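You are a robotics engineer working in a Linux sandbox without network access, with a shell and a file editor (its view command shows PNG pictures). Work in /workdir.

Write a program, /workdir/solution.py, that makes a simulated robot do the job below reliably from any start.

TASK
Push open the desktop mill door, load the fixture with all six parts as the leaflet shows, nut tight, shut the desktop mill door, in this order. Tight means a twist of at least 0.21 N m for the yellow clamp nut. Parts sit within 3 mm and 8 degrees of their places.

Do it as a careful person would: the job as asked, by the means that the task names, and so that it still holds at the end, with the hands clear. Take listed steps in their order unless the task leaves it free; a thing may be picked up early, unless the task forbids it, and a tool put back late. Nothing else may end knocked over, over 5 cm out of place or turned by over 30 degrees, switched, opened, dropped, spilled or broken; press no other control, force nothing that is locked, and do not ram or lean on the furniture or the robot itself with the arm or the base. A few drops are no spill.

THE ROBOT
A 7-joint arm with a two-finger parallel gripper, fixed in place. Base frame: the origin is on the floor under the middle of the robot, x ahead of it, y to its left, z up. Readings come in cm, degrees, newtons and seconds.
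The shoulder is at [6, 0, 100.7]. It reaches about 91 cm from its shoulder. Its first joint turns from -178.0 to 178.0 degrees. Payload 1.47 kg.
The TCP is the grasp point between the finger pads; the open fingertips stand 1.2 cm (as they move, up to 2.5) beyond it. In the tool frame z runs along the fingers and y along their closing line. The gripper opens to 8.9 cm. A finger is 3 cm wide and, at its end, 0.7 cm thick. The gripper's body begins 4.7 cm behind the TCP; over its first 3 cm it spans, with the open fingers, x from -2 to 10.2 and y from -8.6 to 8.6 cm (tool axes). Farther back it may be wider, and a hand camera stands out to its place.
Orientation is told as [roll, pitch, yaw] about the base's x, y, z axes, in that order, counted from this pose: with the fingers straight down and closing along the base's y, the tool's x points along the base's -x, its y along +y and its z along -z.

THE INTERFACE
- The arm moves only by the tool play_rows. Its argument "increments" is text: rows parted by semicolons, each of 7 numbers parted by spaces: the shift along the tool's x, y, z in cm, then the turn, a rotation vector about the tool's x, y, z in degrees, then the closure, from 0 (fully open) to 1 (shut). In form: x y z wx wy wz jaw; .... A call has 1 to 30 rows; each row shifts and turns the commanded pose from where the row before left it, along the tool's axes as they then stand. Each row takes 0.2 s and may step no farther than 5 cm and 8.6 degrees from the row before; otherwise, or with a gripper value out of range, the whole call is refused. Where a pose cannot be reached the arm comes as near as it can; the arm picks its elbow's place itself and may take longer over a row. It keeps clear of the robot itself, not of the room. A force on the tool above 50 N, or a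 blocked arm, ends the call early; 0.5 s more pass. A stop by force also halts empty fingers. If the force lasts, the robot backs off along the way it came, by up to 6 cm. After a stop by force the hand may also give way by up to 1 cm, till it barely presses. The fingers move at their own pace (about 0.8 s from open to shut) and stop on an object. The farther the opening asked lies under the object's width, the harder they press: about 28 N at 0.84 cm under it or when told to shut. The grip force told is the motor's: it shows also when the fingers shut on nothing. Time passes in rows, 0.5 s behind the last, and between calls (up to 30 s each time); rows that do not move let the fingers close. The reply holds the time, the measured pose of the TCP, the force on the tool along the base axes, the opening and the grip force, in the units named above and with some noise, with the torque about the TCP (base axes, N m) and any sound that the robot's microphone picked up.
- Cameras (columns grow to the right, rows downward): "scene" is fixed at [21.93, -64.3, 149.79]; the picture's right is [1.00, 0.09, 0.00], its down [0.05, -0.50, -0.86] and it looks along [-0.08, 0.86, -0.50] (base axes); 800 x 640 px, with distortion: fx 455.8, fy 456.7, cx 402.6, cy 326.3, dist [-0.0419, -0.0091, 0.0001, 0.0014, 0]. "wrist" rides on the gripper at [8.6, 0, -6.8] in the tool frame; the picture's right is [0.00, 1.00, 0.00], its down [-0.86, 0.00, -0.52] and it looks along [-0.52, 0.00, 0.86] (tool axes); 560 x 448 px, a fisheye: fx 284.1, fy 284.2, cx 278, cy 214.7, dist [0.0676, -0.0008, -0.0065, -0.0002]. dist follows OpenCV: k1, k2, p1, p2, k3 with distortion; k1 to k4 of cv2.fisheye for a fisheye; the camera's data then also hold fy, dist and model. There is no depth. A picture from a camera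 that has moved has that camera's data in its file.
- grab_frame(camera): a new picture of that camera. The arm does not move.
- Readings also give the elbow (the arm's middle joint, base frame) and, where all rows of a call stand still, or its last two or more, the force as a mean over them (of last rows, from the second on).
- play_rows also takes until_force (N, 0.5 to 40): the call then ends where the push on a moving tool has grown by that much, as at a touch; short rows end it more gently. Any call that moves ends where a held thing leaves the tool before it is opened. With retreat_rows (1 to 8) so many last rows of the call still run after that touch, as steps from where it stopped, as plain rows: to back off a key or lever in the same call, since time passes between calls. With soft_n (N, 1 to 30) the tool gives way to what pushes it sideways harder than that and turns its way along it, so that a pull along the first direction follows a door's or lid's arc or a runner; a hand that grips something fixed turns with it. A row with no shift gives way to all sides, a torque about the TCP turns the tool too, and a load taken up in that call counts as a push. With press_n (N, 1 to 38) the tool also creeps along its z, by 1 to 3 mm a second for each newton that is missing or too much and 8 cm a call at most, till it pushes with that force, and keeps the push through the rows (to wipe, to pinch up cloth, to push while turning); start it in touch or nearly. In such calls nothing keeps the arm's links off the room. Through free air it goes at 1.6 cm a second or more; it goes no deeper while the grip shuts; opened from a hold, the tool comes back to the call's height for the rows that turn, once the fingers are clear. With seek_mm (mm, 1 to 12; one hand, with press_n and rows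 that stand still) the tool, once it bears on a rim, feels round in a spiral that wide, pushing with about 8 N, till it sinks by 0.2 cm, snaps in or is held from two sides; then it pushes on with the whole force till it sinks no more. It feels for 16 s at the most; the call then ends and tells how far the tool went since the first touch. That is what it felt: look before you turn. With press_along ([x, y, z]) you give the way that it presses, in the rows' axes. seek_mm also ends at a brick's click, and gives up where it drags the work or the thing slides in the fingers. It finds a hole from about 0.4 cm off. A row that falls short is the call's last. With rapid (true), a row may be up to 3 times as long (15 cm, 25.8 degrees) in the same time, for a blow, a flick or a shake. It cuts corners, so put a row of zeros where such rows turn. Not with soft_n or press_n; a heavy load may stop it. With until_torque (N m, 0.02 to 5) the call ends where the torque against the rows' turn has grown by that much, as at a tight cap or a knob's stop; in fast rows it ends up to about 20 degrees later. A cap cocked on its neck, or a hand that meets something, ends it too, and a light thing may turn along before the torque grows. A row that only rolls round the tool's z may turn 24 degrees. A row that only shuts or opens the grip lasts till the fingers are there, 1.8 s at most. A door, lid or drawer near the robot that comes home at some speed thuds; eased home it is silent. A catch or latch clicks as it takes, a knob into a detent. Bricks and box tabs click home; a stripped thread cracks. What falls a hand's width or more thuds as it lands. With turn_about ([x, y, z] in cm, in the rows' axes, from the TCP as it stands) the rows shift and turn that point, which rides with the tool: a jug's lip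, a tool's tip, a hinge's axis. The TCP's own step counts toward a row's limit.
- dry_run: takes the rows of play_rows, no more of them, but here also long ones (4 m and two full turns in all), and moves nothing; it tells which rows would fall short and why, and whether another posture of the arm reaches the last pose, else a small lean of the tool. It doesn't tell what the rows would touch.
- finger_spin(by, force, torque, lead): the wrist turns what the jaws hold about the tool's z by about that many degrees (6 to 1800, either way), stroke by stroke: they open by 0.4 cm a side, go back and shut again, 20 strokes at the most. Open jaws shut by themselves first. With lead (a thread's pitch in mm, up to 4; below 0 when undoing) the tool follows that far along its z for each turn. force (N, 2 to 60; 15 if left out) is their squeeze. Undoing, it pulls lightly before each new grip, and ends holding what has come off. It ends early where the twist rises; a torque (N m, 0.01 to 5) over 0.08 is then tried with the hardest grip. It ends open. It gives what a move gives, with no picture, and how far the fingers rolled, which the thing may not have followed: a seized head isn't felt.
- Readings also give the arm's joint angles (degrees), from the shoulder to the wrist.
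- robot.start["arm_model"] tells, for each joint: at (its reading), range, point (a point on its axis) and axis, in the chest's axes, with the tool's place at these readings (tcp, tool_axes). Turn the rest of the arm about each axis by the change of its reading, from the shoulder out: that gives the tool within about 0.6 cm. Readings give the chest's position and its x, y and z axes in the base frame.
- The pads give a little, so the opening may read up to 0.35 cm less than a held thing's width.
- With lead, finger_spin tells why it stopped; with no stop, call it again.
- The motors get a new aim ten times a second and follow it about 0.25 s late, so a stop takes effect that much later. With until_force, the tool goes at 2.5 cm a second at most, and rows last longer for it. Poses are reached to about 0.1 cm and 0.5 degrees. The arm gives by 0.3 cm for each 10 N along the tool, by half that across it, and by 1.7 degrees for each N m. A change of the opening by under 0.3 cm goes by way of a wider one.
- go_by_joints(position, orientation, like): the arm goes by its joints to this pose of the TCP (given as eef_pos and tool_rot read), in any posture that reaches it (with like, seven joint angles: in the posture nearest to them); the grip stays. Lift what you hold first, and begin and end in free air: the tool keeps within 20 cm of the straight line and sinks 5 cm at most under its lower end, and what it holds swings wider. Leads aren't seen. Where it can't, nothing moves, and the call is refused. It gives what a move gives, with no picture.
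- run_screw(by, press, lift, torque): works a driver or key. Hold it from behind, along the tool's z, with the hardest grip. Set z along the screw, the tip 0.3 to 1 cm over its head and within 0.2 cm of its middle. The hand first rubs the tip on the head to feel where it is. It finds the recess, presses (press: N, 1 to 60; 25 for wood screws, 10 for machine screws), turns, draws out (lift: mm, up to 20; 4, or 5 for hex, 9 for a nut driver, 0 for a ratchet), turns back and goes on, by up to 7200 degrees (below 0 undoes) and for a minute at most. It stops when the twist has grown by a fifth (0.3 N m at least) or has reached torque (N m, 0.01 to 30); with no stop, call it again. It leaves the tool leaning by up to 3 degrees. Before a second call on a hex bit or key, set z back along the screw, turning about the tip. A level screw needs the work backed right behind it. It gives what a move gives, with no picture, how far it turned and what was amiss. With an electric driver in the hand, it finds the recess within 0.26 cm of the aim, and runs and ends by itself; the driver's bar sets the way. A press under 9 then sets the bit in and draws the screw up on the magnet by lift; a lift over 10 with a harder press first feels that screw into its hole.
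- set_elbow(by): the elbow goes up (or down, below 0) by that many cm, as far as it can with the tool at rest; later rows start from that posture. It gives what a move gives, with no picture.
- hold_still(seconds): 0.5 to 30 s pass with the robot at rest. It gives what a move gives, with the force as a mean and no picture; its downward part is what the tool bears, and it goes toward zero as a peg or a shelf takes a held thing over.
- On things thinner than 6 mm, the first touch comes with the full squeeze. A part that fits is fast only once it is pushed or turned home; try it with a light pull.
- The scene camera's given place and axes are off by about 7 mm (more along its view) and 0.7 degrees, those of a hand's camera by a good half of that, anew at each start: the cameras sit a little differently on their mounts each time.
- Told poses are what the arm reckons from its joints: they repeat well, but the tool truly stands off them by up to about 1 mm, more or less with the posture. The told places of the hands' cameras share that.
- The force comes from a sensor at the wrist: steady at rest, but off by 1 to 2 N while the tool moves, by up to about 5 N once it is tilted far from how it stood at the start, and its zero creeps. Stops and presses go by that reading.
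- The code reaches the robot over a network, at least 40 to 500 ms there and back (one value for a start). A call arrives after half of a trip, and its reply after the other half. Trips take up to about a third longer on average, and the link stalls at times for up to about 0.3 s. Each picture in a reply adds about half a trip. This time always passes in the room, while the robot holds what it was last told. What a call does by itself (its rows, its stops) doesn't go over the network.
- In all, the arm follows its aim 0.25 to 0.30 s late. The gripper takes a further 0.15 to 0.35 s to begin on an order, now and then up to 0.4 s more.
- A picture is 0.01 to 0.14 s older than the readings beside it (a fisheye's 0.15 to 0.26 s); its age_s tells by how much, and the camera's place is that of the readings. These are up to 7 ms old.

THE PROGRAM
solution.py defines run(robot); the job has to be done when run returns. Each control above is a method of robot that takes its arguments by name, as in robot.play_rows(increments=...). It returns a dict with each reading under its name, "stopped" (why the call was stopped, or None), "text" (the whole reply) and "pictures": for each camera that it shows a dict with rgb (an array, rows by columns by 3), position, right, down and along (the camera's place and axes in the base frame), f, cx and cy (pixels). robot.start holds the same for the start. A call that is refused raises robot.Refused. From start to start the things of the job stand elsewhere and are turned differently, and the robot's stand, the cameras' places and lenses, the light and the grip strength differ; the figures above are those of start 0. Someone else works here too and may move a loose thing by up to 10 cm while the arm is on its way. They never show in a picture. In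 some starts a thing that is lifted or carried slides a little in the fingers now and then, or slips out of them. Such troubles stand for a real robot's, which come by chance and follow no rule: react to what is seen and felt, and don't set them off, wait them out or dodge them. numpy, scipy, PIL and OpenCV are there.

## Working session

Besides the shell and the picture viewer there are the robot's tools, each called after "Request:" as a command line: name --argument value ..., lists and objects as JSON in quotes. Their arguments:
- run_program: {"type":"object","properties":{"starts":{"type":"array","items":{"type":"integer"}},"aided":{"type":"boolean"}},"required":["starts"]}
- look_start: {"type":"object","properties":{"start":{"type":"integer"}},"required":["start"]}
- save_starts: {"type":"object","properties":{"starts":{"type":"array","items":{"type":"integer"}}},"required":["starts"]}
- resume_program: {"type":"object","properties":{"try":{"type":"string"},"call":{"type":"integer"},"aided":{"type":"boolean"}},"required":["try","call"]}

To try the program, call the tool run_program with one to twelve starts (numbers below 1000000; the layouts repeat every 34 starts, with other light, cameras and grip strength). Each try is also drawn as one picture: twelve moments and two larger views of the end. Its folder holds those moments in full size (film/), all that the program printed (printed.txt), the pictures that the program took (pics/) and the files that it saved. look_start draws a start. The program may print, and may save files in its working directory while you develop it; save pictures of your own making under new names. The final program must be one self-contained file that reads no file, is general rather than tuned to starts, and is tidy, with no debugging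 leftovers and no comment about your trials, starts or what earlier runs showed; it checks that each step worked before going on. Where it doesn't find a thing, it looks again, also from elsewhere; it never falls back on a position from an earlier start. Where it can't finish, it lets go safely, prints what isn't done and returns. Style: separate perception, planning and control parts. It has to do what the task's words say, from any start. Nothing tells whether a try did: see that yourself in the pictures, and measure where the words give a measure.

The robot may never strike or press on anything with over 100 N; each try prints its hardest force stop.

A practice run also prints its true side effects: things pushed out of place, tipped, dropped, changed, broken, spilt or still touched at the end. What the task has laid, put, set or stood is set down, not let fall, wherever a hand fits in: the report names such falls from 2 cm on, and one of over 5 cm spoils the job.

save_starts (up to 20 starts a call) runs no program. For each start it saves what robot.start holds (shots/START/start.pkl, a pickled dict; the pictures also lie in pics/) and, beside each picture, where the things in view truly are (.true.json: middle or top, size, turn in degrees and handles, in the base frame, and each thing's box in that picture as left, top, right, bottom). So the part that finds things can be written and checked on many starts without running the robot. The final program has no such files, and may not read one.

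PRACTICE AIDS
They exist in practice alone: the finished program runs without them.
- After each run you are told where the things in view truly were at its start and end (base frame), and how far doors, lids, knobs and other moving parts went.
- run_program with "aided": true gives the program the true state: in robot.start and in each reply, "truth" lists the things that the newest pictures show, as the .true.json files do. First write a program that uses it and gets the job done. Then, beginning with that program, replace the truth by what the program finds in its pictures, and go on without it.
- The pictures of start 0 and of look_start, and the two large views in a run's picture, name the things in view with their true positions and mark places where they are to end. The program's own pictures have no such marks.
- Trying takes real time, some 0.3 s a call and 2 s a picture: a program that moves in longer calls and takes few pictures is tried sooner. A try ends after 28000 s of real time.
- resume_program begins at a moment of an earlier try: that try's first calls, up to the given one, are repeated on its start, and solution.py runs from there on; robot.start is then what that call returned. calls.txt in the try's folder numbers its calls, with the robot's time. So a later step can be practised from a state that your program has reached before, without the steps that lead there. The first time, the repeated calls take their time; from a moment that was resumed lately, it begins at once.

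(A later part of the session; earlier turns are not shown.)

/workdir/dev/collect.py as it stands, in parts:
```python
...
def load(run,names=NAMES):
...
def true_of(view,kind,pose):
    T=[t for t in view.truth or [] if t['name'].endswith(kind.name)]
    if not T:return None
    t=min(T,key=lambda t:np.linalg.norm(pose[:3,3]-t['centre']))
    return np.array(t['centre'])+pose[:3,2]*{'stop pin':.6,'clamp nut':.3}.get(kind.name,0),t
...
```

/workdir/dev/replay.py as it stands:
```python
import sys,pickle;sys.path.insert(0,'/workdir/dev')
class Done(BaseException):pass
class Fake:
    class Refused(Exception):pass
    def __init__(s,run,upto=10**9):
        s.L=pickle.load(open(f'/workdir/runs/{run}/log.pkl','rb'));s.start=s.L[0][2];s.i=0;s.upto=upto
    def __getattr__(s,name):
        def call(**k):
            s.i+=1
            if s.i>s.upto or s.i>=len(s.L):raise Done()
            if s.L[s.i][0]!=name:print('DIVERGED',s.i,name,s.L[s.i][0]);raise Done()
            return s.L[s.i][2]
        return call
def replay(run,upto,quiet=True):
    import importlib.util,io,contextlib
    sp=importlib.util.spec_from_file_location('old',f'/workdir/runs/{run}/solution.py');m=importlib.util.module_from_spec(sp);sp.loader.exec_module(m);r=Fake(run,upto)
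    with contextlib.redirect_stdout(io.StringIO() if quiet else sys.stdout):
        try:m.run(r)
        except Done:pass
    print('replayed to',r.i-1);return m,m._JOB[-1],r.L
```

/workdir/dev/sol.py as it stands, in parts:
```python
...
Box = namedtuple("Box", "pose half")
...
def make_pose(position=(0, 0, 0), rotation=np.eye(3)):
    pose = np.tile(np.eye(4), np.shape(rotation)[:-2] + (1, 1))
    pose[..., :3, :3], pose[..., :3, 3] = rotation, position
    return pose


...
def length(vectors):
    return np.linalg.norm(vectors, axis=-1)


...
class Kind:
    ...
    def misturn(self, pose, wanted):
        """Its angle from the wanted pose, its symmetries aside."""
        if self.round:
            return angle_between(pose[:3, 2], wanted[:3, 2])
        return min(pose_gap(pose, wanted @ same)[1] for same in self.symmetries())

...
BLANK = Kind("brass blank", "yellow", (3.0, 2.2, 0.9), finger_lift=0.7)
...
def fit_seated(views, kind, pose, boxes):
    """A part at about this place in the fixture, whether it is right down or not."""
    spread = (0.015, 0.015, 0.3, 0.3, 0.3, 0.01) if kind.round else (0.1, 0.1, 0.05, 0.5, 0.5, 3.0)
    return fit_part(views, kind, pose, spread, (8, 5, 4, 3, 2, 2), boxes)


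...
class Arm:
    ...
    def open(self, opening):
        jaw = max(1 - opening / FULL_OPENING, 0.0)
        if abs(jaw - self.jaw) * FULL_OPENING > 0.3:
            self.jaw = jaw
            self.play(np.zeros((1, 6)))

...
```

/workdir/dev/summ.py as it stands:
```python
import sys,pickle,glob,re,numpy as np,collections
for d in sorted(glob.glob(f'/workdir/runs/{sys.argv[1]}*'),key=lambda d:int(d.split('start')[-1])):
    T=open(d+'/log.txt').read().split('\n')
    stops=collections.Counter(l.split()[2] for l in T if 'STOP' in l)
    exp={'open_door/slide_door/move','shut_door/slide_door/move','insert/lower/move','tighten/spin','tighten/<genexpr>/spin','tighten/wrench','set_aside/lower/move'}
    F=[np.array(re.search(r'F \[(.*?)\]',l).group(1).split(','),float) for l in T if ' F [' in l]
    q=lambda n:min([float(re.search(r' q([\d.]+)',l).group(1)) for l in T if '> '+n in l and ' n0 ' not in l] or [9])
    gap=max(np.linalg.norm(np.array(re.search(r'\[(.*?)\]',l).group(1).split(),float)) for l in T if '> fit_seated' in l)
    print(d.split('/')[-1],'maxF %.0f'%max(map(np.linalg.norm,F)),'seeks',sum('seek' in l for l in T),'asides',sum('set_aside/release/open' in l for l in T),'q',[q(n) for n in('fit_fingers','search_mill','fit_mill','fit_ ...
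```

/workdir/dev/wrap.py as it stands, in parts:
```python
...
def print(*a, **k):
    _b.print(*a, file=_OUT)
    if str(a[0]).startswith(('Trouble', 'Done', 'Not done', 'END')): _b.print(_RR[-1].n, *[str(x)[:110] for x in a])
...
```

Request:
run_program --starts '[111,114,118,117,121,122,123,124,125,126,127,128]' --aided true

```text
start 111: the program ran to its end; ended at 681 s after 272 calls; force stops 0; side effects: none; picture: runs/019_start111/film.png
truly, at the start (base frame, cm): desktop mill door middle [43.2, 44.5, 91.0], slid to 0.0 (shut 0.0, open 31.0); red stop pin middle [40.6, 20.5, 75.6], turned -160.0 degrees; red stop pin middle [61.5, 7.6, 75.6], turned 55.0 degrees; brass blank middle [43.8, -6.2, 74.9], turned -94.0 degrees; brass blank middle [44.3, 7.3, 74.9], turned 24.0 degrees; blue clamp bar middle [49.2, 17.6, 74.6], turned -163.0 degrees; yellow clamp nut middle [35.5, 5.7, 74.9], turned 155.0 degrees; stop pin holder middle [33.0, 17.5, 74.8], turned -90.0 degrees
truly, at the end (base frame, cm): desktop mill door middle [43.2, 44.5, 91.0], slid to -0.0 (shut 0.0, open 31.0); red stop pin middle [50.8, 40.7, 80.3], turned 65.0 degrees; red stop pin middle [50.8, 49.3, 80.3], turned 70.0 degrees; brass blank middle [46.2, 40.7, 80.4], turned 90.0 degrees; brass blank middle [46.3, 49.3, 80.4], turned 90.0 degrees; blue clamp bar middle [46.2, 45.1, 81.9], turned -90.0 degrees; yellow clamp nut middle [46.2, 45.0, 83.4], turned 138.0 degrees; stop pin holder middle [33.0, 17.5, 74.8], turned -90.0 degrees
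truly, parts that move: desktop mill door slides from 0 (shut) to 310 (open) mm: 0 at the start, 0 to 310 on the way, -0 at the end
109 Trouble: the brass blank is not where it was
272 Done: the fixture is loaded, the nut is tight and the door is shut.
272 END calls 272 real 725s cpu 15s

start 114: the program ran to its end; ended at 740 s after 288 calls; force stops 0; side effects: none; picture: runs/019_start114/film.png
truly, at the start (base frame, cm): desktop mill door middle [38.2, 54.5, 91.0], slid to 0.0 (shut 0.0, open 31.0); red stop pin middle [45.7, 22.7, 75.6], turned 48.0 degrees; red stop pin middle [36.2, 16.7, 75.6], turned -70.0 degrees; brass blank middle [43.6, 33.1, 74.9], turned 94.0 degrees; brass blank middle [35.8, 25.1, 74.9], turned 154.0 degrees; blue clamp bar middle [38.0, 11.2, 74.6], turned 11.0 degrees; yellow clamp nut middle [50.9, 21.1, 74.9], turned 22.0 degrees; stop pin holder middle [28.0, 27.5, 74.8], turned -90.0 degrees
truly, at the end (base frame, cm): desktop mill door middle [38.2, 54.5, 91.0], slid to -0.0 (shut 0.0, open 31.0); brass blank middle [41.3, 50.8, 80.4], turned 90.0 degrees; brass blank middle [41.2, 59.3, 80.4], turned 90.0 degrees; stop pin holder middle [28.0, 27.5, 74.8], turned -90.0 degrees
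truly, parts that move: desktop mill door slides from 0 (shut) to 310 (open) mm: 0 at the start, 0 to 310 on the way, -0 at the end
146 Trouble: the brass blank has left the fingers
288 Done: the fixture is loaded, the nut is tight and the door is shut.
288 END calls 288 real 753s cpu 16s

start 118: the program ran to its end; ended at 736 s after 286 calls; force stops 0; side effects: none; picture: runs/019_start118/film.png
truly, at the start (base frame, cm): desktop mill door middle [38.2, 49.5, 91.0], slid to 0.0 (shut 0.0, open 31.0); red stop pin middle [24.4, 32.8, 75.6], turned -141.0 degrees; red stop pin middle [36.1, 22.9, 75.6], turned 37.0 degrees; brass blank middle [35.1, 15.9, 74.9], turned 167.0 degrees; brass blank middle [38.1, 4.7, 74.9], turned -175.0 degrees; blue clamp bar middle [45.3, 26.1, 74.6], turned 10.0 degrees; yellow clamp nut middle [28.1, 8.9, 74.9], turned -129.0 degrees; stop pin holder middle [28.0, 22.5, 74.8], turned -90.0 degrees; leaflet middle [69.0, 4.0, 87.3], turned -107.0 degrees
truly, at the end (base frame, cm): desktop mill door middle [38.2, 49.5, 91.0], slid to -0.0 (shut 0.0, open 31.0); brass blank middle [41.2, 45.7, 80.4], turned -90.0 degrees; brass blank middle [41.3, 54.3, 80.4], turned -90.0 degrees; stop pin holder middle [28.0, 22.5, 74.8], turned -90.0 degrees
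truly, parts that move: desktop mill door slides from 0 (shut) to 310 (open) mm: 0 at the start, 0 to 310 on the way, -0 at the end
92 Trouble: the stop pin has left the fingers
286 Done: the fixture is loaded, the nut is tight and the door is shut.
286 END calls 286 real 730s cpu 19s

start 117: the program ran to its end; ended at 688 s after 243 calls; force stops 0; side effects: none; picture: runs/019_start117/film.png
truly, at the start (base frame, cm): desktop mill door middle [43.2, 39.5, 91.0], slid to 0.0 (shut 0.0, open 31.0); red stop pin middle [48.9, 12.7, 75.6], turned -82.0 degrees; red stop pin middle [29.4, 2.8, 75.6], turned 41.0 degrees; brass blank middle [40.6, 15.9, 74.9], turned 63.0 degrees; brass blank middle [53.1, -2.4, 74.9], turned 169.0 degrees; blue clamp bar middle [53.8, 11.3, 74.6], turned 88.0 degrees; yellow clamp nut middle [38.8, 8.5, 74.9], turned 51.0 degrees; stop pin holder middle [33.0, 12.5, 74.8], turned -90.0 degrees
truly, at the end (base frame, cm): desktop mill door middle [43.2, 39.5, 91.0], slid to -0.0 (shut 0.0, open 31.0); red stop pin middle [50.8, 44.3, 80.3], turned -77.0 degrees; red stop pin middle [50.8, 35.7, 80.3], turned 72.0 degrees; brass blank middle [46.2, 35.7, 80.4], turned -91.0 degrees; brass blank middle [46.2, 44.3, 80.4], turned -90.0 degrees; blue clamp bar middle [46.2, 40.1, 81.9], turned -90.0 degrees; yellow clamp nut middle [46.2, 40.0, 83.4], turned 26.0 degrees; stop pin holder middle [33.0, 12.5, 74.8], turned -90.0 degrees
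truly, parts that move: desktop mill door slides from 0 (shut) to 310 (open) mm: 0 at the start, 0 to 310 on the way, -0 at the end
243 Done: the fixture is loaded, the nut is tight and the door is shut.
243 END calls 243 real 749s cpu 15s

start 121: the program ran to its end; ended at 745 s after 256 calls; force stops 0; side effects: none; picture: runs/019_start121/film.png
truly, at the start (base frame, cm): desktop mill door middle [48.2, 39.5, 91.0], slid to 0.0 (shut 0.0, open 31.0); red stop pin middle [33.4, 14.0, 75.6], turned 170.0 degrees; red stop pin middle [43.8, 15.3, 75.6], turned -35.0 degrees; brass blank middle [54.7, 9.4, 74.9], turned 32.0 degrees; brass blank middle [42.2, 1.0, 74.9], turned -43.0 degrees; blue clamp bar middle [58.6, -5.8, 74.6], turned 16.0 degrees; yellow clamp nut middle [54.6, 1.4, 74.9], turned 101.0 degrees; stop pin holder middle [38.0, 12.5, 74.8], turned -90.0 degrees
truly, at the end (base frame, cm): desktop mill door middle [48.2, 39.5, 91.0], slid to -0.0 (shut 0.0, open 31.0); brass blank middle [51.2, 44.3, 80.4], turned 90.0 degrees; brass blank middle [51.2, 35.8, 80.4], turned 90.0 degrees; stop pin holder middle [38.0, 12.5, 74.8], turned -90.0 degrees
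truly, parts that move: desktop mill door slides from 0 (shut) to 310 (open) mm: 0 at the start, 0 to 310 on the way, -0 at the end
256 Done: the fixture is loaded, the nut is tight and the door is shut.
256 END calls 256 real 720s cpu 16s

start 122: the program ran to its end; ended at 680 s after 257 calls; force stops 0; side effects: none; picture: runs/019_start122/film.png
truly, at the start (base frame, cm): desktop mill door middle [34.4, 47.9, 91.0], slid to 0.0 (shut 0.0, open 31.0); red stop pin middle [31.6, 30.8, 75.6], turned 10.0 degrees; red stop pin middle [37.1, 21.5, 75.6], turned 124.0 degrees; brass blank middle [63.4, 5.8, 74.9], turned -90.0 degrees; brass blank middle [58.4, 35.8, 74.9], turned 21.0 degrees; blue clamp bar middle [69.2, 21.9, 74.6], turned 160.0 degrees; yellow clamp nut middle [54.4, 28.0, 74.9], turned 49.0 degrees; stop pin holder middle [46.3, 21.6, 74.8], turned -45.0 degrees
truly, at the end (base frame, cm): desktop mill door middle [34.4, 47.9, 91.0], slid to -0.0 (shut 0.0, open 31.0); red stop pin middle [36.4, 56.6, 80.3], turned 14.0 degrees; red stop pin middle [42.5, 50.5, 80.3], turned 139.0 degrees; brass blank middle [33.2, 53.4, 80.4], turned -45.0 degrees; brass blank middle [39.2, 47.4, 80.4], turned 135.0 degrees; stop pin holder middle [46.3, 21.6, 74.8], turned -45.0 degrees
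truly, parts that move: desktop mill door slides from 0 (shut) to 310 (open) mm: 0 at the start, 0 to 310 on the way, -0 at the end
257 Done: the fixture is loaded, the nut is tight and the door is shut.
257 END calls 257 real 741s cpu 14s

start 123: the program ran to its end; ended at 804 s after 268 calls; force stops 0; side effects: none; picture: runs/019_start123/film.png
truly, at the start (base frame, cm): desktop mill door middle [63.2, 34.5, 91.0], slid to 0.0 (shut 0.0, open 31.0); red stop pin middle [51.3, 17.7, 75.6], turned -28.0 degrees; red stop pin middle [58.5, 13.2, 75.6], turned -45.0 degrees; brass blank middle [64.3, 7.0, 74.9], turned -161.0 degrees; brass blank middle [58.3, -3.8, 74.9], turned 60.0 degrees; blue clamp bar middle [68.2, -10.1, 74.6], turned 33.0 degrees; yellow clamp nut middle [80.0, 2.1, 74.9], turned 7.0 degrees; stop pin holder middle [53.0, 7.5, 74.8], turned -90.0 degrees
truly, at the end (base frame, cm): desktop mill door middle [63.2, 34.5, 91.0], slid to -0.0 (shut 0.0, open 31.0); red stop pin middle [70.8, 30.7, 80.3], turned -6.0 degrees; red stop pin middle [70.8, 39.3, 80.3], turned -164.0 degrees; brass blank middle [66.1, 30.7, 80.4], turned -90.0 degrees; brass blank middle [66.2, 39.4, 80.4], turned 90.0 degrees; blue clamp bar middle [66.2, 35.0, 81.9], turned 91.0 degrees; yellow clamp nut middle [66.2, 35.0, 83.4], turned -4.0 degrees; stop pin holder middle [53.0, 7.5, 74.8], turned -90.0 degrees
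truly, parts that move: desktop mill door slides from 0 (shut) to 310 (open) mm: 0 at the start, 0 to 310 on the way, -0 at the end
268 Done: the fixture is loaded, the nut is tight and the door is shut.
268 END calls 268 real 793s cpu 12s

start 124: the program ran to its end; ended at 755 s after 276 calls; force stops 0; side effects: none; picture: runs/019_start124/film.png
truly, at the start (base frame, cm): desktop mill door middle [69.2, -20.3, 91.0], slid to 0.0 (shut 0.0, open 31.0); red stop pin middle [28.8, -40.1, 75.6], turned 179.0 degrees; red stop pin middle [34.8, -37.5, 75.6], turned -135.0 degrees; brass blank middle [44.0, -43.1, 74.9], turned -92.0 degrees; brass blank middle [34.1, -45.2, 74.9], turned -39.0 degrees; blue clamp bar middle [54.9, -40.7, 74.6], turned 155.0 degrees; yellow clamp nut middle [62.6, -55.1, 74.9], turned -169.0 degrees; stop pin holder middle [42.8, -32.2, 74.8], turned -135.0 degrees
truly, at the end (base frame, cm): desktop mill door middle [69.2, -20.3, 91.0], slid to -0.0 (shut 0.0, open 31.0); red stop pin middle [71.8, -28.4, 80.3], turned -122.0 degrees; red stop pin middle [77.8, -22.2, 80.3], turned 125.0 degrees; brass blank middle [68.5, -25.0, 80.4], turned -135.0 degrees; brass blank middle [74.6, -19.0, 80.4], turned 45.0 degrees; blue clamp bar middle [71.6, -21.9, 81.9], turned 45.0 degrees; yellow clamp nut middle [71.6, -22.0, 83.4], turned -90.0 degrees; stop pin holder middle [42.8, -32.2, 74.8], turned -135.0 degrees
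truly, parts that move: desktop mill door slides from 0 (shut) to 310 (open) mm: 0 at the start, 0 to 310 on the way, -0 at the end
140 Trouble: the left blank is not seen in its place
276 Done: the fixture is loaded, the nut is tight and the door is shut.
276 END calls 276 real 750s cpu 20s

start 125: the program ran to its end; ended at 699 s after 259 calls; force stops 0; side effects: none; picture: runs/019_start125/film.png
truly, at the start (base frame, cm): desktop mill door middle [58.2, 39.5, 91.0], slid to 0.0 (shut 0.0, open 31.0); red stop pin middle [54.4, 12.0, 75.6], turned 116.0 degrees; red stop pin middle [42.5, 11.0, 75.6], turned -57.0 degrees; brass blank middle [67.3, 7.8, 74.9], turned -153.0 degrees; brass blank middle [44.3, 23.2, 74.9], turned 95.0 degrees; blue clamp bar middle [62.7, 17.1, 74.6], turned 167.0 degrees; yellow clamp nut middle [50.8, 2.8, 74.9], turned 48.0 degrees; stop pin holder middle [48.0, 12.5, 74.8], turned -90.0 degrees
truly, at the end (base frame, cm): desktop mill door middle [58.2, 39.5, 91.0], slid to -0.0 (shut 0.0, open 31.0); red stop pin middle [65.8, 44.3, 80.3], turned 12.0 degrees; red stop pin middle [65.8, 35.7, 80.3], turned -53.0 degrees; brass blank middle [61.2, 44.4, 80.4], turned -90.0 degrees; brass blank middle [61.2, 35.8, 80.4], turned 90.0 degrees; blue clamp bar middle [61.2, 40.1, 81.9], turned 90.0 degrees; yellow clamp nut middle [61.2, 40.0, 83.4], turned 29.0 degrees; stop pin holder middle [48.0, 12.5, 74.8], turned -90.0 degrees
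truly, parts that move: desktop mill door slides from 0 (shut) to 310 (open) mm: 0 at the start, 0 to 310 on the way, -0 at the end
259 Done: the fixture is loaded, the nut is tight and the door is shut.
259 END calls 259 real 697s cpu 13s

start 126: the program ran to its end; ended at 715 s after 246 calls; force stops 0; side effects: none; picture: runs/019_start126/film.png
truly, at the start (base frame, cm): desktop mill door middle [43.2, 54.5, 91.0], slid to 0.0 (shut 0.0, open 31.0); red stop pin middle [39.5, 18.5, 75.6], turned -88.0 degrees; red stop pin middle [57.4, 19.4, 75.6], turned 68.0 degrees; brass blank middle [48.2, 29.3, 74.9], turned -153.0 degrees; brass blank middle [49.5, 7.0, 74.9], turned -104.0 degrees; blue clamp bar middle [38.1, 3.1, 74.6], turned 54.0 degrees; yellow clamp nut middle [29.9, 37.6, 74.9], turned -100.0 degrees; stop pin holder middle [33.0, 27.5, 74.8], turned -90.0 degrees; leaflet middle [71.9, 8.2, 87.3], turned -87.0 degrees
truly, at the end (base frame, cm): desktop mill door middle [43.2, 54.5, 91.0], slid to -0.0 (shut 0.0, open 31.0); brass blank middle [46.1, 50.7, 80.4], turned 90.0 degrees; brass blank middle [46.2, 59.3, 80.4], turned 90.0 degrees; stop pin holder middle [33.0, 27.5, 74.8], turned -90.0 degrees
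truly, parts that move: desktop mill door slides from 0 (shut) to 310 (open) mm: 0 at the start, 0 to 310 on the way, -0 at the end
246 Done: the fixture is loaded, the nut is tight and the door is shut.
246 END calls 246 real 728s cpu 13s

start 127: the program ran to its end; ended at 755 s after 279 calls; force stops 0; side effects: none; picture: runs/019_start127/film.png
truly, at the start (base frame, cm): desktop mill door middle [38.2, 54.5, 91.0], slid to 0.0 (shut 0.0, open 31.0); red stop pin middle [46.1, 27.4, 75.6], turned 22.0 degrees; red stop pin middle [43.7, 15.6, 75.6], turned 178.0 degrees; brass blank middle [41.1, 32.9, 74.9], turned -106.0 degrees; brass blank middle [34.8, 4.5, 74.9], turned 96.0 degrees; blue clamp bar middle [52.7, 17.2, 74.6], turned 172.0 degrees; yellow clamp nut middle [49.3, 32.2, 74.9], turned 101.0 degrees; stop pin holder middle [28.0, 27.5, 74.8], turned -90.0 degrees
truly, at the end (base frame, cm): desktop mill door middle [38.2, 54.5, 91.0], slid to -0.0 (shut 0.0, open 31.0); brass blank middle [41.2, 50.8, 80.4], turned -90.0 degrees; brass blank middle [41.2, 59.3, 80.4], turned -90.0 degrees; stop pin holder middle [28.0, 27.5, 74.8], turned -90.0 degrees
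truly, parts that move: desktop mill door slides from 0 (shut) to 310 (open) mm: 0 at the start, 0 to 310 on the way, -0 at the end
279 Done: the fixture is loaded, the nut is tight and the door is shut.
279 END calls 279 real 751s cpu 15s

start 128: the program ran to its end; ended at 682 s after 267 calls; force stops 0; side effects: none; picture: runs/019_start128/film.png
truly, at the start (base frame, cm): desktop mill door middle [43.2, 39.5, 91.0], slid to 0.0 (shut 0.0, open 31.0); red stop pin middle [51.7, 16.9, 75.6], turned 36.0 degrees; red stop pin middle [28.8, 18.7, 75.6], turned -65.0 degrees; brass blank middle [28.9, 24.7, 74.9], turned 97.0 degrees; brass blank middle [41.7, 11.2, 74.9], turned 96.0 degrees; blue clamp bar middle [59.2, 8.6, 74.6], turned 63.0 degrees; yellow clamp nut middle [51.3, 3.5, 74.9], turned -29.0 degrees; stop pin holder middle [33.0, 12.5, 74.8], turned -90.0 degrees
truly, at the end (base frame, cm): desktop mill door middle [43.2, 39.5, 91.0], slid to -0.0 (shut 0.0, open 31.0); red stop pin middle [50.8, 35.7, 80.3], turned -85.0 degrees; red stop pin middle [50.8, 44.3, 80.3], turned -74.0 degrees; brass blank middle [46.2, 35.7, 80.4], turned 90.0 degrees; brass blank middle [46.2, 44.3, 80.4], turned -90.0 degrees; blue clamp bar middle [46.1, 40.0, 81.9], turned 90.0 degrees; yellow clamp nut middle [46.2, 40.0, 83.4], turned -36.0 degrees; stop pin holder middle [33.0, 12.5, 74.8], turned -90.0 degrees
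truly, parts that move: desktop mill door slides from 0 (shut) to 310 (open) mm: 0 at the start, 0 to 310 on the way, -0 at the end
267 Done: the fixture is loaded, the nut is tight and the door is shut.
267 END calls 267 real 706s cpu 16s
```

```bash
cd /workdir/dev; python summ.py 019; python summ.py 018 | cut -c1-200; awk '/^11[5-9] /{p=1} p{print} /^16[0-9] /{exit}' ../runs/019_start124/log.txt | cut -c1-200 | sed 's/j \[[^]]*\]//'
```

```text
019_start111 maxF 5 seeks 0 asides 0 q [0.99, 0.62, 0.71, 0.99, 0.17, 0.73, 0.85] gap 0.11 {}
019_start114 maxF 5 seeks 0 asides 1 q [0.97, 0.65, 0.72, 0.96, 0.96, 0.69, 0.92] gap 0.15 {'pick/rise/shift/move': 1}
019_start117 maxF 5 seeks 0 asides 0 q [0.99, 0.68, 0.68, 1.0, 0.98, 0.79, 0.89] gap 0.11 {}
019_start118 maxF 5 seeks 2 asides 0 q [1.0, 0.64, 0.74, 0.99, 0.98, 0.77, 0.0] gap 0.14 {'insert/seek': 2, 'insert/line_up/travel': 1}
019_start121 maxF 4 seeks 1 asides 0 q [0.99, 0.71, 0.66, 0.95, 0.98, 0.8, 0.87] gap 0.10 {'insert/seek': 1}
019_start122 maxF 4 seeks 2 asides 0 q [0.99, 0.59, 0.78, 1.0, 0.97, 0.84, 0.91] gap 0.22 {'insert/seek': 2}
019_start123 maxF 9 seeks 2 asides 0 q [0.98, 0.59, 0.71, 1.0, 1.0, 0.73, 0.85] gap 0.11 {'insert/seek': 1}
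019_start124 maxF 7 seeks 1 asides 0 q [0.94, 0.63, 0.7, 1.0, 1.0, 0.84, 0.85] gap 0.33 {}
019_start125 maxF 5 seeks 0 asides 0 q [0.99, 0.56, 0.7, 0.99, 1.0, 0.72, 0.89] gap 0.13 {}
019_start126 maxF 5 seeks 1 asides 0 q [0.93, 0.56, 0.71, 1.0, 0.9, 0.63, 0.85] gap 0.22 {'insert/seek': 1}
019_start127 maxF 5 seeks 2 asides 1 q [0.99, 0.7, 0.71, 0.99, 0.99, 0.8, 0.86] gap 0.13 {'insert/seek': 2}
019_start128 maxF 5 seeks 0 asides 0 q [0.99, 0.57, 0.68, 0.96, 0.88, 0.71, 0.91] gap 0.11 {}
018_start97 maxF 5 seeks 0 asides 0 q [0.99, 0.62, 0.59, 1.0, 0.0, 0.67, 0.88] gap 0.26 {}
018_start110 maxF 5 seeks 0 asides 0 q [0.99, 0.51, 0.6, 1.0, 0.98, 0.66, 0.88] gap 0.26 {}
018_start111 maxF 5 seeks 1 asides 0 q [0.99, 0.62, 0.68, 0.98, 0.3, 0.88, 0.0] gap 0.10 {'insert/line_up/travel': 1, 'insert/seek': 1}
018_start112 maxF 5 seeks 2 asides 1 q [0.97, 0.42, 0.68, 1.0, 1.0, 0.5, 0.9] gap 0.16 {'insert/seek': 2}
018_start113 maxF 5 seeks 1 asides 0 q [0.99, 0.63, 0.64, 0.96, 0.98, 0.56, 0.88] gap 0.23 {'insert/seek': 1}
018_start114 maxF 5 seeks 0 asides 0 q [0.97, 0.65, 0.72, 0.96, 1.0, 0.85, 0.0] gap 0.04 {'insert/line_up/travel': 1}
018_start115 maxF 5 seeks 1 asides 0 q [0.99, 0.47, 0.71, 0.97, 1.0, 0.6, 0.89] gap 0.13 {'insert/seek': 1}
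018_start116 maxF 4 seeks 1 asides 0 q [0.97, 0.51, 0.75, 0.96, 0.0, 0.81, 0.85] gap 0.12 {'insert/seek': 1}
018_start117 maxF 5 seeks 1 asides 2 q [0.99, 0.68, 0.7, 0.96, 0.94, 0.86, 0.88] gap 0.14 {'insert/seek': 1}
018_start118 maxF 6 seeks 0 asides 1 q [1.0, 0.64, 0.74, 0.92, 0.94, 0.5, 0.89] gap 0.18 {'insert/line_up/travel': 1}
018_start119 maxF 5 seeks 0 asides 0 q [0.97, 0.55, 0.61, 1.0, 0.99, 0.76, 0.89] gap 0.14 {}
018_start120 maxF 5 seeks 2 asides 0 q [0.97, 0.57, 0.68, 0.84, 1.0, 0.77, 0.9] gap 0.23 {'insert/seek': 2}
115 t249 insert/line_up/travel [-19.35 -25.01   8.15] F [-0.9, 0.3, -3.7] Tz 0.0 o 4.4   
116 t252 insert/line_up/travel [-19.55  -9.97   8.05] F [-0.4, -0.1, -4.0] Tz 0.0 o 4.4   
117 t255 insert/line_up/travel [-9.41 -3.08  8.13] F [-0.5, 0.1, -4.1] Tz 0.0 o 4.4   
118 t257 insert/line_up/travel [-9.24 -2.41 11.6 ] F [-0.4, 0.1, -4.0] Tz 0.0 o 4.4   
119 t259 insert/line_up/travel [-9.06 -2.02 15.05] F [-0.7, 0.3, -4.5] Tz 0.01 o 4.4   
120 t260 insert/line_up/travel [-5.25  0.8  14.25] F [-0.6, -0.1, -4.1] Tz 0.01 o 4.4   
121 t263 insert/line_up/travel [-0.93  4.28 13.74] F [-0.3, 0.1, -4.1] Tz 0.0 o 4.4   
123 PIC insert/line_up/look/picture
   > fit_held q0.99 grip [-0.53  0.    2.36] d [ 0.04 -0.   -0.11] [-0. -0.  0.] | est-true [ 0.06 -0.03  0.13] brass blank tilt 0
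124 t267 insert/lower/move [-0.93  4.26  9.61] F [-0.5, 0.0, -4.0] Tz 0.01 o 4.4   
125 t270 insert/lower/move [-0.93  4.3   8.67] F [0.3, -0.3, -1.8] Tz -0.03 o 4.4   STOP stopped in row 10: the force on the tool changed by as much as was asked; the 
126 t272 release/open [-0.95  4.26  8.68] F [-0.5, 0.0, -0.5] Tz 0.01 o 4.88   
127 t274 release/rise/shift/move [-1.    4.28 13.73] F [-0.2, 0.4, -0.4] Tz 0.0 o 4.88   
128 t279 inspect_seats/look_round/look_at/travel [ 0.   -2.   17.99] F [-0.6, 0.0, -0.6] Tz -0.01 o 4.88   
129 t280 inspect_seats/look_round/look_at/travel/open [-0.03 -1.97 17.94] F [-0.4, 0.0, -0.4] Tz 0.0 o 8.83   
131 PIC inspect_seats/look_round/look_at/look/picture
132 t285 inspect_seats/look_round/look_at/travel [-0.14 -2.89 17.71] F [-0.3, -0.1, -0.3] Tz 0.0 o 8.83   
134 PIC inspect_seats/look_round/look_at/look/picture
   > fit_seated stop pin q1.00 n2 [-0.04  0.01  0.17] [-0.2 -0.1  0. ] | est-true [ 0.19 -0.1   0.6 ] red stop pin tilt 0
   > fit_seated stop pin q0.96 n2 [-0.03  0.02  0.17] [ 0. -0.  0.] | est-true [0.11 0.02 0.6 ] red stop pin tilt 0
   > fit_seated brass blank q1.00 n2 [-0.03  0.07  0.32] [-0.1  0.4  0.2] | est-true [ 0.14 -0.04  0.  ] brass blank tilt 0
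135 t288 inspect_seats/look_round/look_at/travel [ 0.13 -2.35 17.95] F [-0.2, 0.1, 0.0] Tz 0.0 o 8.88   
137 PIC inspect_seats/look_round/look_at/look/picture
138 t293 inspect_seats/look_round/look_at/travel [ 0.6  -2.11 17.96] F [-0.4, 0.0, -0.4] Tz 0.0 o 8.88   
140 PIC inspect_seats/look_round/look_at/look/picture
   > fit_seated brass blank q0.97 n2 [-0.02  0.11  0.27] [ 0.5 -0.5  0.2] | est-true [ 0.14 -0.04  0.  ] brass blank tilt 0
Trouble: the left blank is not seen in its place
141 t296 survey/inspect_seats/look_round/look_at/travel [ 0.01 -1.95 17.95] F [-0.4, -0.3, -0.1] Tz 0.0 o 8.83   
143 PIC survey/inspect_seats/look_round/look_at/look/picture
144 t301 survey/inspect_seats/look_round/look_at/travel [-0.25 -2.95 17.73] F [-0.4, -0.3, -0.5] Tz 0.01 o 8.88   
146 PIC survey/inspect_seats/look_round/look_at/look/picture
   > fit_seated stop pin q1.00 n2 [-0.02  0.02  0.12] [-0.2 -0.1  0. ] | est-true [ 0.19 -0.1   0.6 ] red stop pin tilt 0
   > fit_seated stop pin q1.00 n2 [-0.03  0.01  0.12] [0. 0. 0.] | est-true [0.11 0.02 0.6 ] red stop pin tilt 0
   > fit_seated brass blank q1.00 n2 [0.   0.09 0.24] [-0.   0.4  0.1] | est-true [ 0.14 -0.04  0.  ] brass blank tilt 0
147 t304 survey/look_at/travel [-4.18 -3.51 24.43] F [-0.3, -0.3, -0.1] Tz 0.02 o 8.88   
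149 PIC survey/look_at/look/picture
   > find_parts 
150 t309 survey/look_at/travel [-0.48 -8.14 21.62] F [-0.5, -0.4, -0.4] Tz 0.01 o 8.83   
152 PIC survey/look_at/look/picture
   > find_parts 
153 t312 survey/look_at/travel [ -1.09 -10.45  22.21] F [-0.3, 0.0, -0.6] Tz 0.01 o 8.88   
154 t314 survey/look_at/travel [ -2.01 -14.28  22.99] F [-0.3, 0.1, -0.2] Tz 0.01 o 8.88   
155 t320 survey/look_at/travel [ -6.76 -33.56  27.1 ] F [-0.2, -0.1, 0.0] Tz 0.01 o 8.88   
156 t321 survey/look_at/travel/keep_elbow_up [ -6.73 -33.48  27.11] F [-0.4, -0.4, -0.3] Tz 0.0 o 8.83   
158 PIC survey/look_at/look/picture
   > find_parts blank [ -4.4 -34.3   0.9] 0; nut [ 17.4 -29.7   1.2] 0; bar [  1.7 -24.8   0.6] 0
159 t324 pick/travel/open [ -6.73 -33.48  27.11] F [-0.2, -0.3, -0.3] Tz 0.0 o 5.57   
160 t330 pick/travel [ -4.92 -34.66   7.87] F [-0.2, -0.2, 0.0] Tz 0.0 o 5.57   
```

```bash
cd /workdir/dev; export OMP_NUM_THREADS=1 OPENBLAS_NUM_THREADS=1; cat > t26.py <<'E'
from collect import *
import sol as S,glob
from sol import *
np.set_printoptions(precision=2,suppress=True,linewidth=200)
R=[]
for d in sorted(sum((glob.glob(f'/workdir/runs/{p}*') for p in sys.argv[1:]),[])):
    r=d.split('/')[-1]
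    try:
        with contextlib.redirect_stdout(io.StringIO()):D=load(r,('fit_seated',))
    except Exception as e: print(r,e);continue
    for n,i,(V,kind,pose,boxes) in D:
        if kind is not BLANK or len(V)<2:continue
        t=true_of(V[-1],kind,pose)
        if t is None or length(t[0]-pose[:3,3])>1.5:continue
        plate=Box(pose@make_pose((0,0,-1.5)),np.array([9,9,1.]))
        o=[]
        for b in (boxes,boxes+[plate]):
            f=fit_seated(V,kind,pose,b);off=f.pose[:3,3]-pose[:3,3];off[2]=max(off[2],0);o+=[length(off),off[2],kind.misturn(f.pose,pose),f.quality]
        bad=t[0][2]>80.45 or 0<t[1]['tilt']<180
        R.append((r,i,bad,o,length(V[0].eye-V[-1].eye),t[0]-pose[:3,3],t[1]['tilt']))
pickle.dump(R,open('t26.pkl','wb'))
G=np.array([x[3] for x in R if not x[2]]);print(len(G),np.percentile(G,[50,90,99,100],axis=0))
for x in R:
    if x[2] or max(x[3][0],x[3][4])>.22:print(x[0],x[1],x[2],np.array(x[3]),'base %.0f'%x[4],x[5],x[6])
E
timeout 570 python t26.py 015 017 018 019
```

```text
(no output)
```

```bash
cd /workdir/dev; export OMP_NUM_THREADS=1 OPENBLAS_NUM_THREADS=1; ls ../runs/*/fits.pkl | wc -l; ls -d ../runs/01[5789]*/ | wc -l; df -h /workdir | tail -1; timeout 570 python t26.py 015 017 018 019
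```

```text
61
44
/dev/vda        252G  5.4G   76G   7% /
309 [[0.14 0.1  0.6  0.93 0.14 0.1  0.59 0.94]
 [0.23 0.21 1.06 0.99 0.23 0.21 1.09 0.99]
 [0.27 0.26 1.48 1.   0.27 0.26 1.48 1.  ]
 [0.32 0.32 1.48 1.   0.32 0.32 1.58 1.  ]]
015_start62 291 False [0.27 0.26 1.46 0.98 0.27 0.26 1.46 0.98] base 8 [-0.03  0.05  0.  ] 0
015_start63 400 False [0.23 0.23 0.24 0.96 0.23 0.23 0.24 0.96] base 25 [ 0.03 -0.01  0.  ] 0
015_start63 406 False [0.23 0.23 0.24 0.96 0.23 0.23 0.24 0.96] base 25 [ 0.03 -0.01  0.  ] 0
015_start63 412 False [0.22 0.22 0.66 1.   0.22 0.22 0.66 1.  ] base 29 [ 0.03 -0.01  0.  ] 0
015_start63 416 False [0.23 0.22 0.66 0.95 0.23 0.22 0.66 0.95] base 25 [ 0.03 -0.01  0.  ] 0
015_start63 419 False [0.23 0.22 0.66 0.95 0.23 0.22 0.66 0.95] base 25 [ 0.03 -0.01  0.  ] 0
015_start63 422 False [0.23 0.22 0.66 0.95 0.23 0.22 0.66 0.95] base 25 [ 0.03 -0.01  0.  ] 0
015_start64 279 False [0.23 0.19 1.02 0.97 0.23 0.19 1.02 0.97] base 9 [-0.02 -0.11 -0.  ] 0
015_start64 284 False [0.23 0.19 1.02 0.97 0.23 0.19 1.02 0.97] base 9 [-0.02 -0.11 -0.  ] 0
015_start64 287 False [0.23 0.19 1.02 0.97 0.23 0.19 1.02 0.97] base 9 [-0.02 -0.11 -0.  ] 0
015_start64 291 False [0.23 0.19 1.02 0.97 0.23 0.19 1.02 0.97] base 9 [-0.02 -0.11 -0.  ] 0
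015_start64 299 False [0.23 0.19 1.02 0.97 0.23 0.19 1.02 0.97] base 9 [-0.02 -0.11 -0.  ] 0
015_start64 306 False [0.23 0.19 1.02 0.97 0.23 0.19 1.02 0.97] base 9 [-0.02 -0.11 -0.  ] 0
015_start64 309 False [0.23 0.19 1.02 0.97 0.23 0.19 1.02 0.97] base 9 [-0.02 -0.11 -0.  ] 0
015_start64 313 False [0.23 0.19 1.02 0.97 0.23 0.19 1.02 0.97] base 9 [-0.02 -0.11 -0.  ] 0
015_start64 358 False [0.23 0.   0.96 0.93 0.23 0.   0.96 0.93] base 15 [-0.09  0.09 -0.  ] 0
015_start64 543 False [0.25 0.21 1.18 0.99 0.25 0.21 1.18 0.99] base 9 [-0.02 -0.11 -0.  ] 0
015_start64 548 False [0.25 0.21 1.18 0.99 0.25 0.21 1.18 0.99] base 9 [-0.02 -0.11 -0.  ] 0
015_start64 551 False [0.25 0.21 1.18 0.99 0.25 0.21 1.18 0.99] base 9 [-0.02 -0.11 -0.  ] 0
015_start64 555 False [0.25 0.21 1.18 0.99 0.25 0.21 1.18 0.99] base 9 [-0.02 -0.11 -0.  ] 0
015_start64 562 False [0.25 0.21 1.18 0.99 0.25 0.21 1.18 0.99] base 9 [-0.02 -0.11 -0.  ] 0
015_start64 569 False [0.25 0.21 1.18 0.99 0.25 0.21 1.18 0.99] base 9 [-0.02 -0.11 -0.  ] 0
015_start64 572 False [0.25 0.21 1.18 0.99 0.25 0.21 1.18 0.99] base 9 [-0.02 -0.11 -0.  ] 0
015_start64 576 False [0.25 0.21 1.18 0.99 0.25 0.21 1.18 0.99] base 9 [-0.02 -0.11 -0.  ] 0
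015_start64 656 False [0.25 0.2  0.93 0.93 0.25 0.2  0.93 0.93] base 12 [-0.02 -0.11 -0.  ] 0
015_start64 661 False [0.25 0.21 0.95 0.78 0.25 0.21 0.95 0.78] base 12 [-0.02 -0.11 -0.  ] 0
015_start64 664 False [0.25 0.21 0.95 0.78 0.25 0.21 0.95 0.78] base 12 [-0.02 -0.11 -0.  ] 0
015_start64 670 False [0.23 0.18 0.79 0.71 0.23 0.18 0.79 0.71] base 25 [-0.02 -0.11 -0.  ] 0
015_start64 677 False [0.23 0.18 0.79 0.71 0.23 0.18 0.79 0.71] base 25 [-0.02 -0.11 -0.  ] 0
015_start64 684 False [0.23 0.18 0.87 0.76 0.23 0.18 0.87 0.76] base 23 [-0.02 -0.11 -0.  ] 0
015_start64 687 False [0.23 0.18 0.87 0.76 0.23 0.18 0.87 0.76] base 23 [-0.02 -0.11 -0.  ] 0
015_start64 690 False [0.23 0.18 0.87 0.76 0.23 0.18 0.87 0.76] base 23 [-0.02 -0.11 -0.  ] 0
015_start64 697 False [0.23 0.21 1.12 0.75 0.23 0.21 1.12 0.75] base 24 [-0.02 -0.11 -0.  ] 0
015_start67 610 False [0.23 0.22 0.11 0.95 0.23 0.22 0.11 0.95] base 25 [ 0.05 -0.07  0.  ] 0
015_start67 615 False [0.23 0.22 0.11 0.95 0.23 0.22 0.11 0.95] base 25 [ 0.05 -0.07  0.  ] 0
015_start76 399 False [0.23 0.23 0.68 0.99 0.23 0.23 0.68 0.99] base 14 [-0.11  0.06 -0.  ] 0
015_start76 424 False [0.23 0.22 0.66 0.96 0.23 0.22 0.66 0.96] base 14 [-0.11  0.06 -0.  ] 0
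015_start76 499 False [0.23 0.23 0.57 0.97 0.23 0.23 0.57 0.97] base 7 [-0.11  0.06 -0.  ] 0
017_start97 285 True [0.49 0.4  2.74 0.99 0.49 0.4  2.74 0.99] base 8 [ 0.29 -0.02  0.2 ] 4
017_start97 291 True [0.45 0.32 3.57 0.93 0.45 0.32 3.57 0.93] base 7 [ 0.29 -0.02  0.2 ] 4
017_start97 433 False [0.24 0.22 1.12 0.93 0.24 0.22 1.12 0.93] base 8 [-0.04 -0.02 -0.  ] 0
018_start110 134 False [0.23 0.21 0.61 0.91 0.23 0.21 0.61 0.91] base 8 [-0.01  0.01 -0.  ] 0
018_start110 157 False [0.23 0.22 0.36 0.92 0.23 0.22 0.36 0.92] base 8 [ 0.    0.01 -0.  ] 0
018_start110 225 False [0.26 0.25 0.5  0.9  0.26 0.25 0.5  0.9 ] base 8 [ 0.    0.01 -0.  ] 0
018_start113 160 False [0.23 0.22 0.73 0.93 0.23 0.22 0.73 0.93] base 8 [ 0.01  0.04 -0.  ] 0
018_start97 157 False [0.26 0.24 0.71 0.94 0.26 0.24 0.71 0.94] base 8 [ 0.09  0.07 -0.  ] 0
018_start97 237 False [0.22 0.21 0.44 0.88 0.22 0.21 0.44 0.88] base 8 [ 0.09  0.07 -0.  ] 0
019_start124 134 False [0.32 0.32 0.48 1.   0.32 0.32 0.48 1.  ] base 13 [-0.14  0.04 -0.  ] 0
019_start124 140 False [0.3  0.27 0.75 0.97 0.3  0.27 0.75 0.97] base 13 [-0.14  0.04 -0.  ] 0
019_start124 146 False [0.26 0.24 0.45 1.   0.26 0.24 0.45 1.  ] base 13 [-0.14  0.04 -0.  ] 0
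019_start124 191 False [0.24 0.22 0.55 0.99 0.24 0.22 0.55 0.99] base 13 [-0.14  0.04 -0.  ] 0
019_start124 191 False [0.24 0.21 0.62 0.85 0.24 0.21 0.62 0.85] base 13 [-0.15  0.12 -0.  ] 0
019_start124 263 False [0.28 0.26 0.48 0.99 0.28 0.26 0.48 0.99] base 13 [-0.14  0.04 -0.  ] 0
019_start124 263 False [0.26 0.23 0.65 0.93 0.26 0.23 0.65 0.93] base 13 [-0.15  0.12 -0.  ] 0
019_start126 164 False [0.22 0.21 0.33 0.97 0.22 0.21 0.33 0.97] base 8 [-0.09 -0.03 -0.  ] 0
```

```bash
cd /workdir/dev; export OMP_NUM_THREADS=1 OPENBLAS_NUM_THREADS=1; sed -i 's/make_pose((0,0,-1.5))/make_pose((0,0,-1.1))/' t26.py; timeout 570 python t26.py 015 016 017 018 019 | awk '{k=$1} !(k in s)||/True/||NR<6{print; s[k]=1}'
```

```text
016_start71 [Errno 2] No such file or directory: '/workdir/runs/016_start71/log.pkl'
309 [[0.14 0.1  0.6  0.93 0.08 0.01 0.34 1.  ]
 [0.23 0.21 1.06 0.99 0.17 0.11 0.74 1.  ]
 [0.27 0.26 1.48 1.   0.2  0.18 1.12 1.  ]
 [0.32 0.32 1.48 1.   0.23 0.21 2.65 1.  ]]
015_start62 291 False [0.27 0.26 1.46 0.98 0.07 0.07 0.86 0.97] base 8 [-0.03  0.05  0.  ] 0
015_start63 400 False [0.23 0.23 0.24 0.96 0.02 0.   0.13 1.  ] base 25 [ 0.03 -0.01  0.  ] 0
015_start64 279 False [0.23 0.19 1.02 0.97 0.17 0.   0.05 1.  ] base 9 [-0.02 -0.11 -0.  ] 0
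015_start67 610 False [0.23 0.22 0.11 0.95 0.07 0.   0.27 1.  ] base 25 [ 0.05 -0.07  0.  ] 0
015_start76 399 False [0.23 0.23 0.68 0.99 0.11 0.1  0.21 0.96] base 14 [-0.11  0.06 -0.  ] 0
017_start97 285 True [0.49 0.4  2.74 0.99 0.41 0.32 3.1  0.99] base 8 [ 0.29 -0.02  0.2 ] 4
017_start97 291 True [0.45 0.32 3.57 0.93 0.39 0.29 2.69 0.96] base 7 [ 0.29 -0.02  0.2 ] 4
018_start110 134 False [0.23 0.21 0.61 0.91 0.2  0.19 0.5  0.99] base 8 [-0.01  0.01 -0.  ] 0
018_start113 160 False [0.23 0.22 0.73 0.93 0.14 0.12 0.44 0.98] base 8 [ 0.01  0.04 -0.  ] 0
018_start97 157 False [0.26 0.24 0.71 0.94 0.18 0.16 0.78 0.99] base 8 [ 0.09  0.07 -0.  ] 0
019_start124 134 False [0.32 0.32 0.48 1.   0.23 0.21 1.22 1.  ] base 13 [-0.14  0.04 -0.  ] 0
019_start126 164 False [0.22 0.21 0.33 0.97 0.13 0.1  0.54 0.99] base 8 [-0.09 -0.03 -0.  ] 0
```

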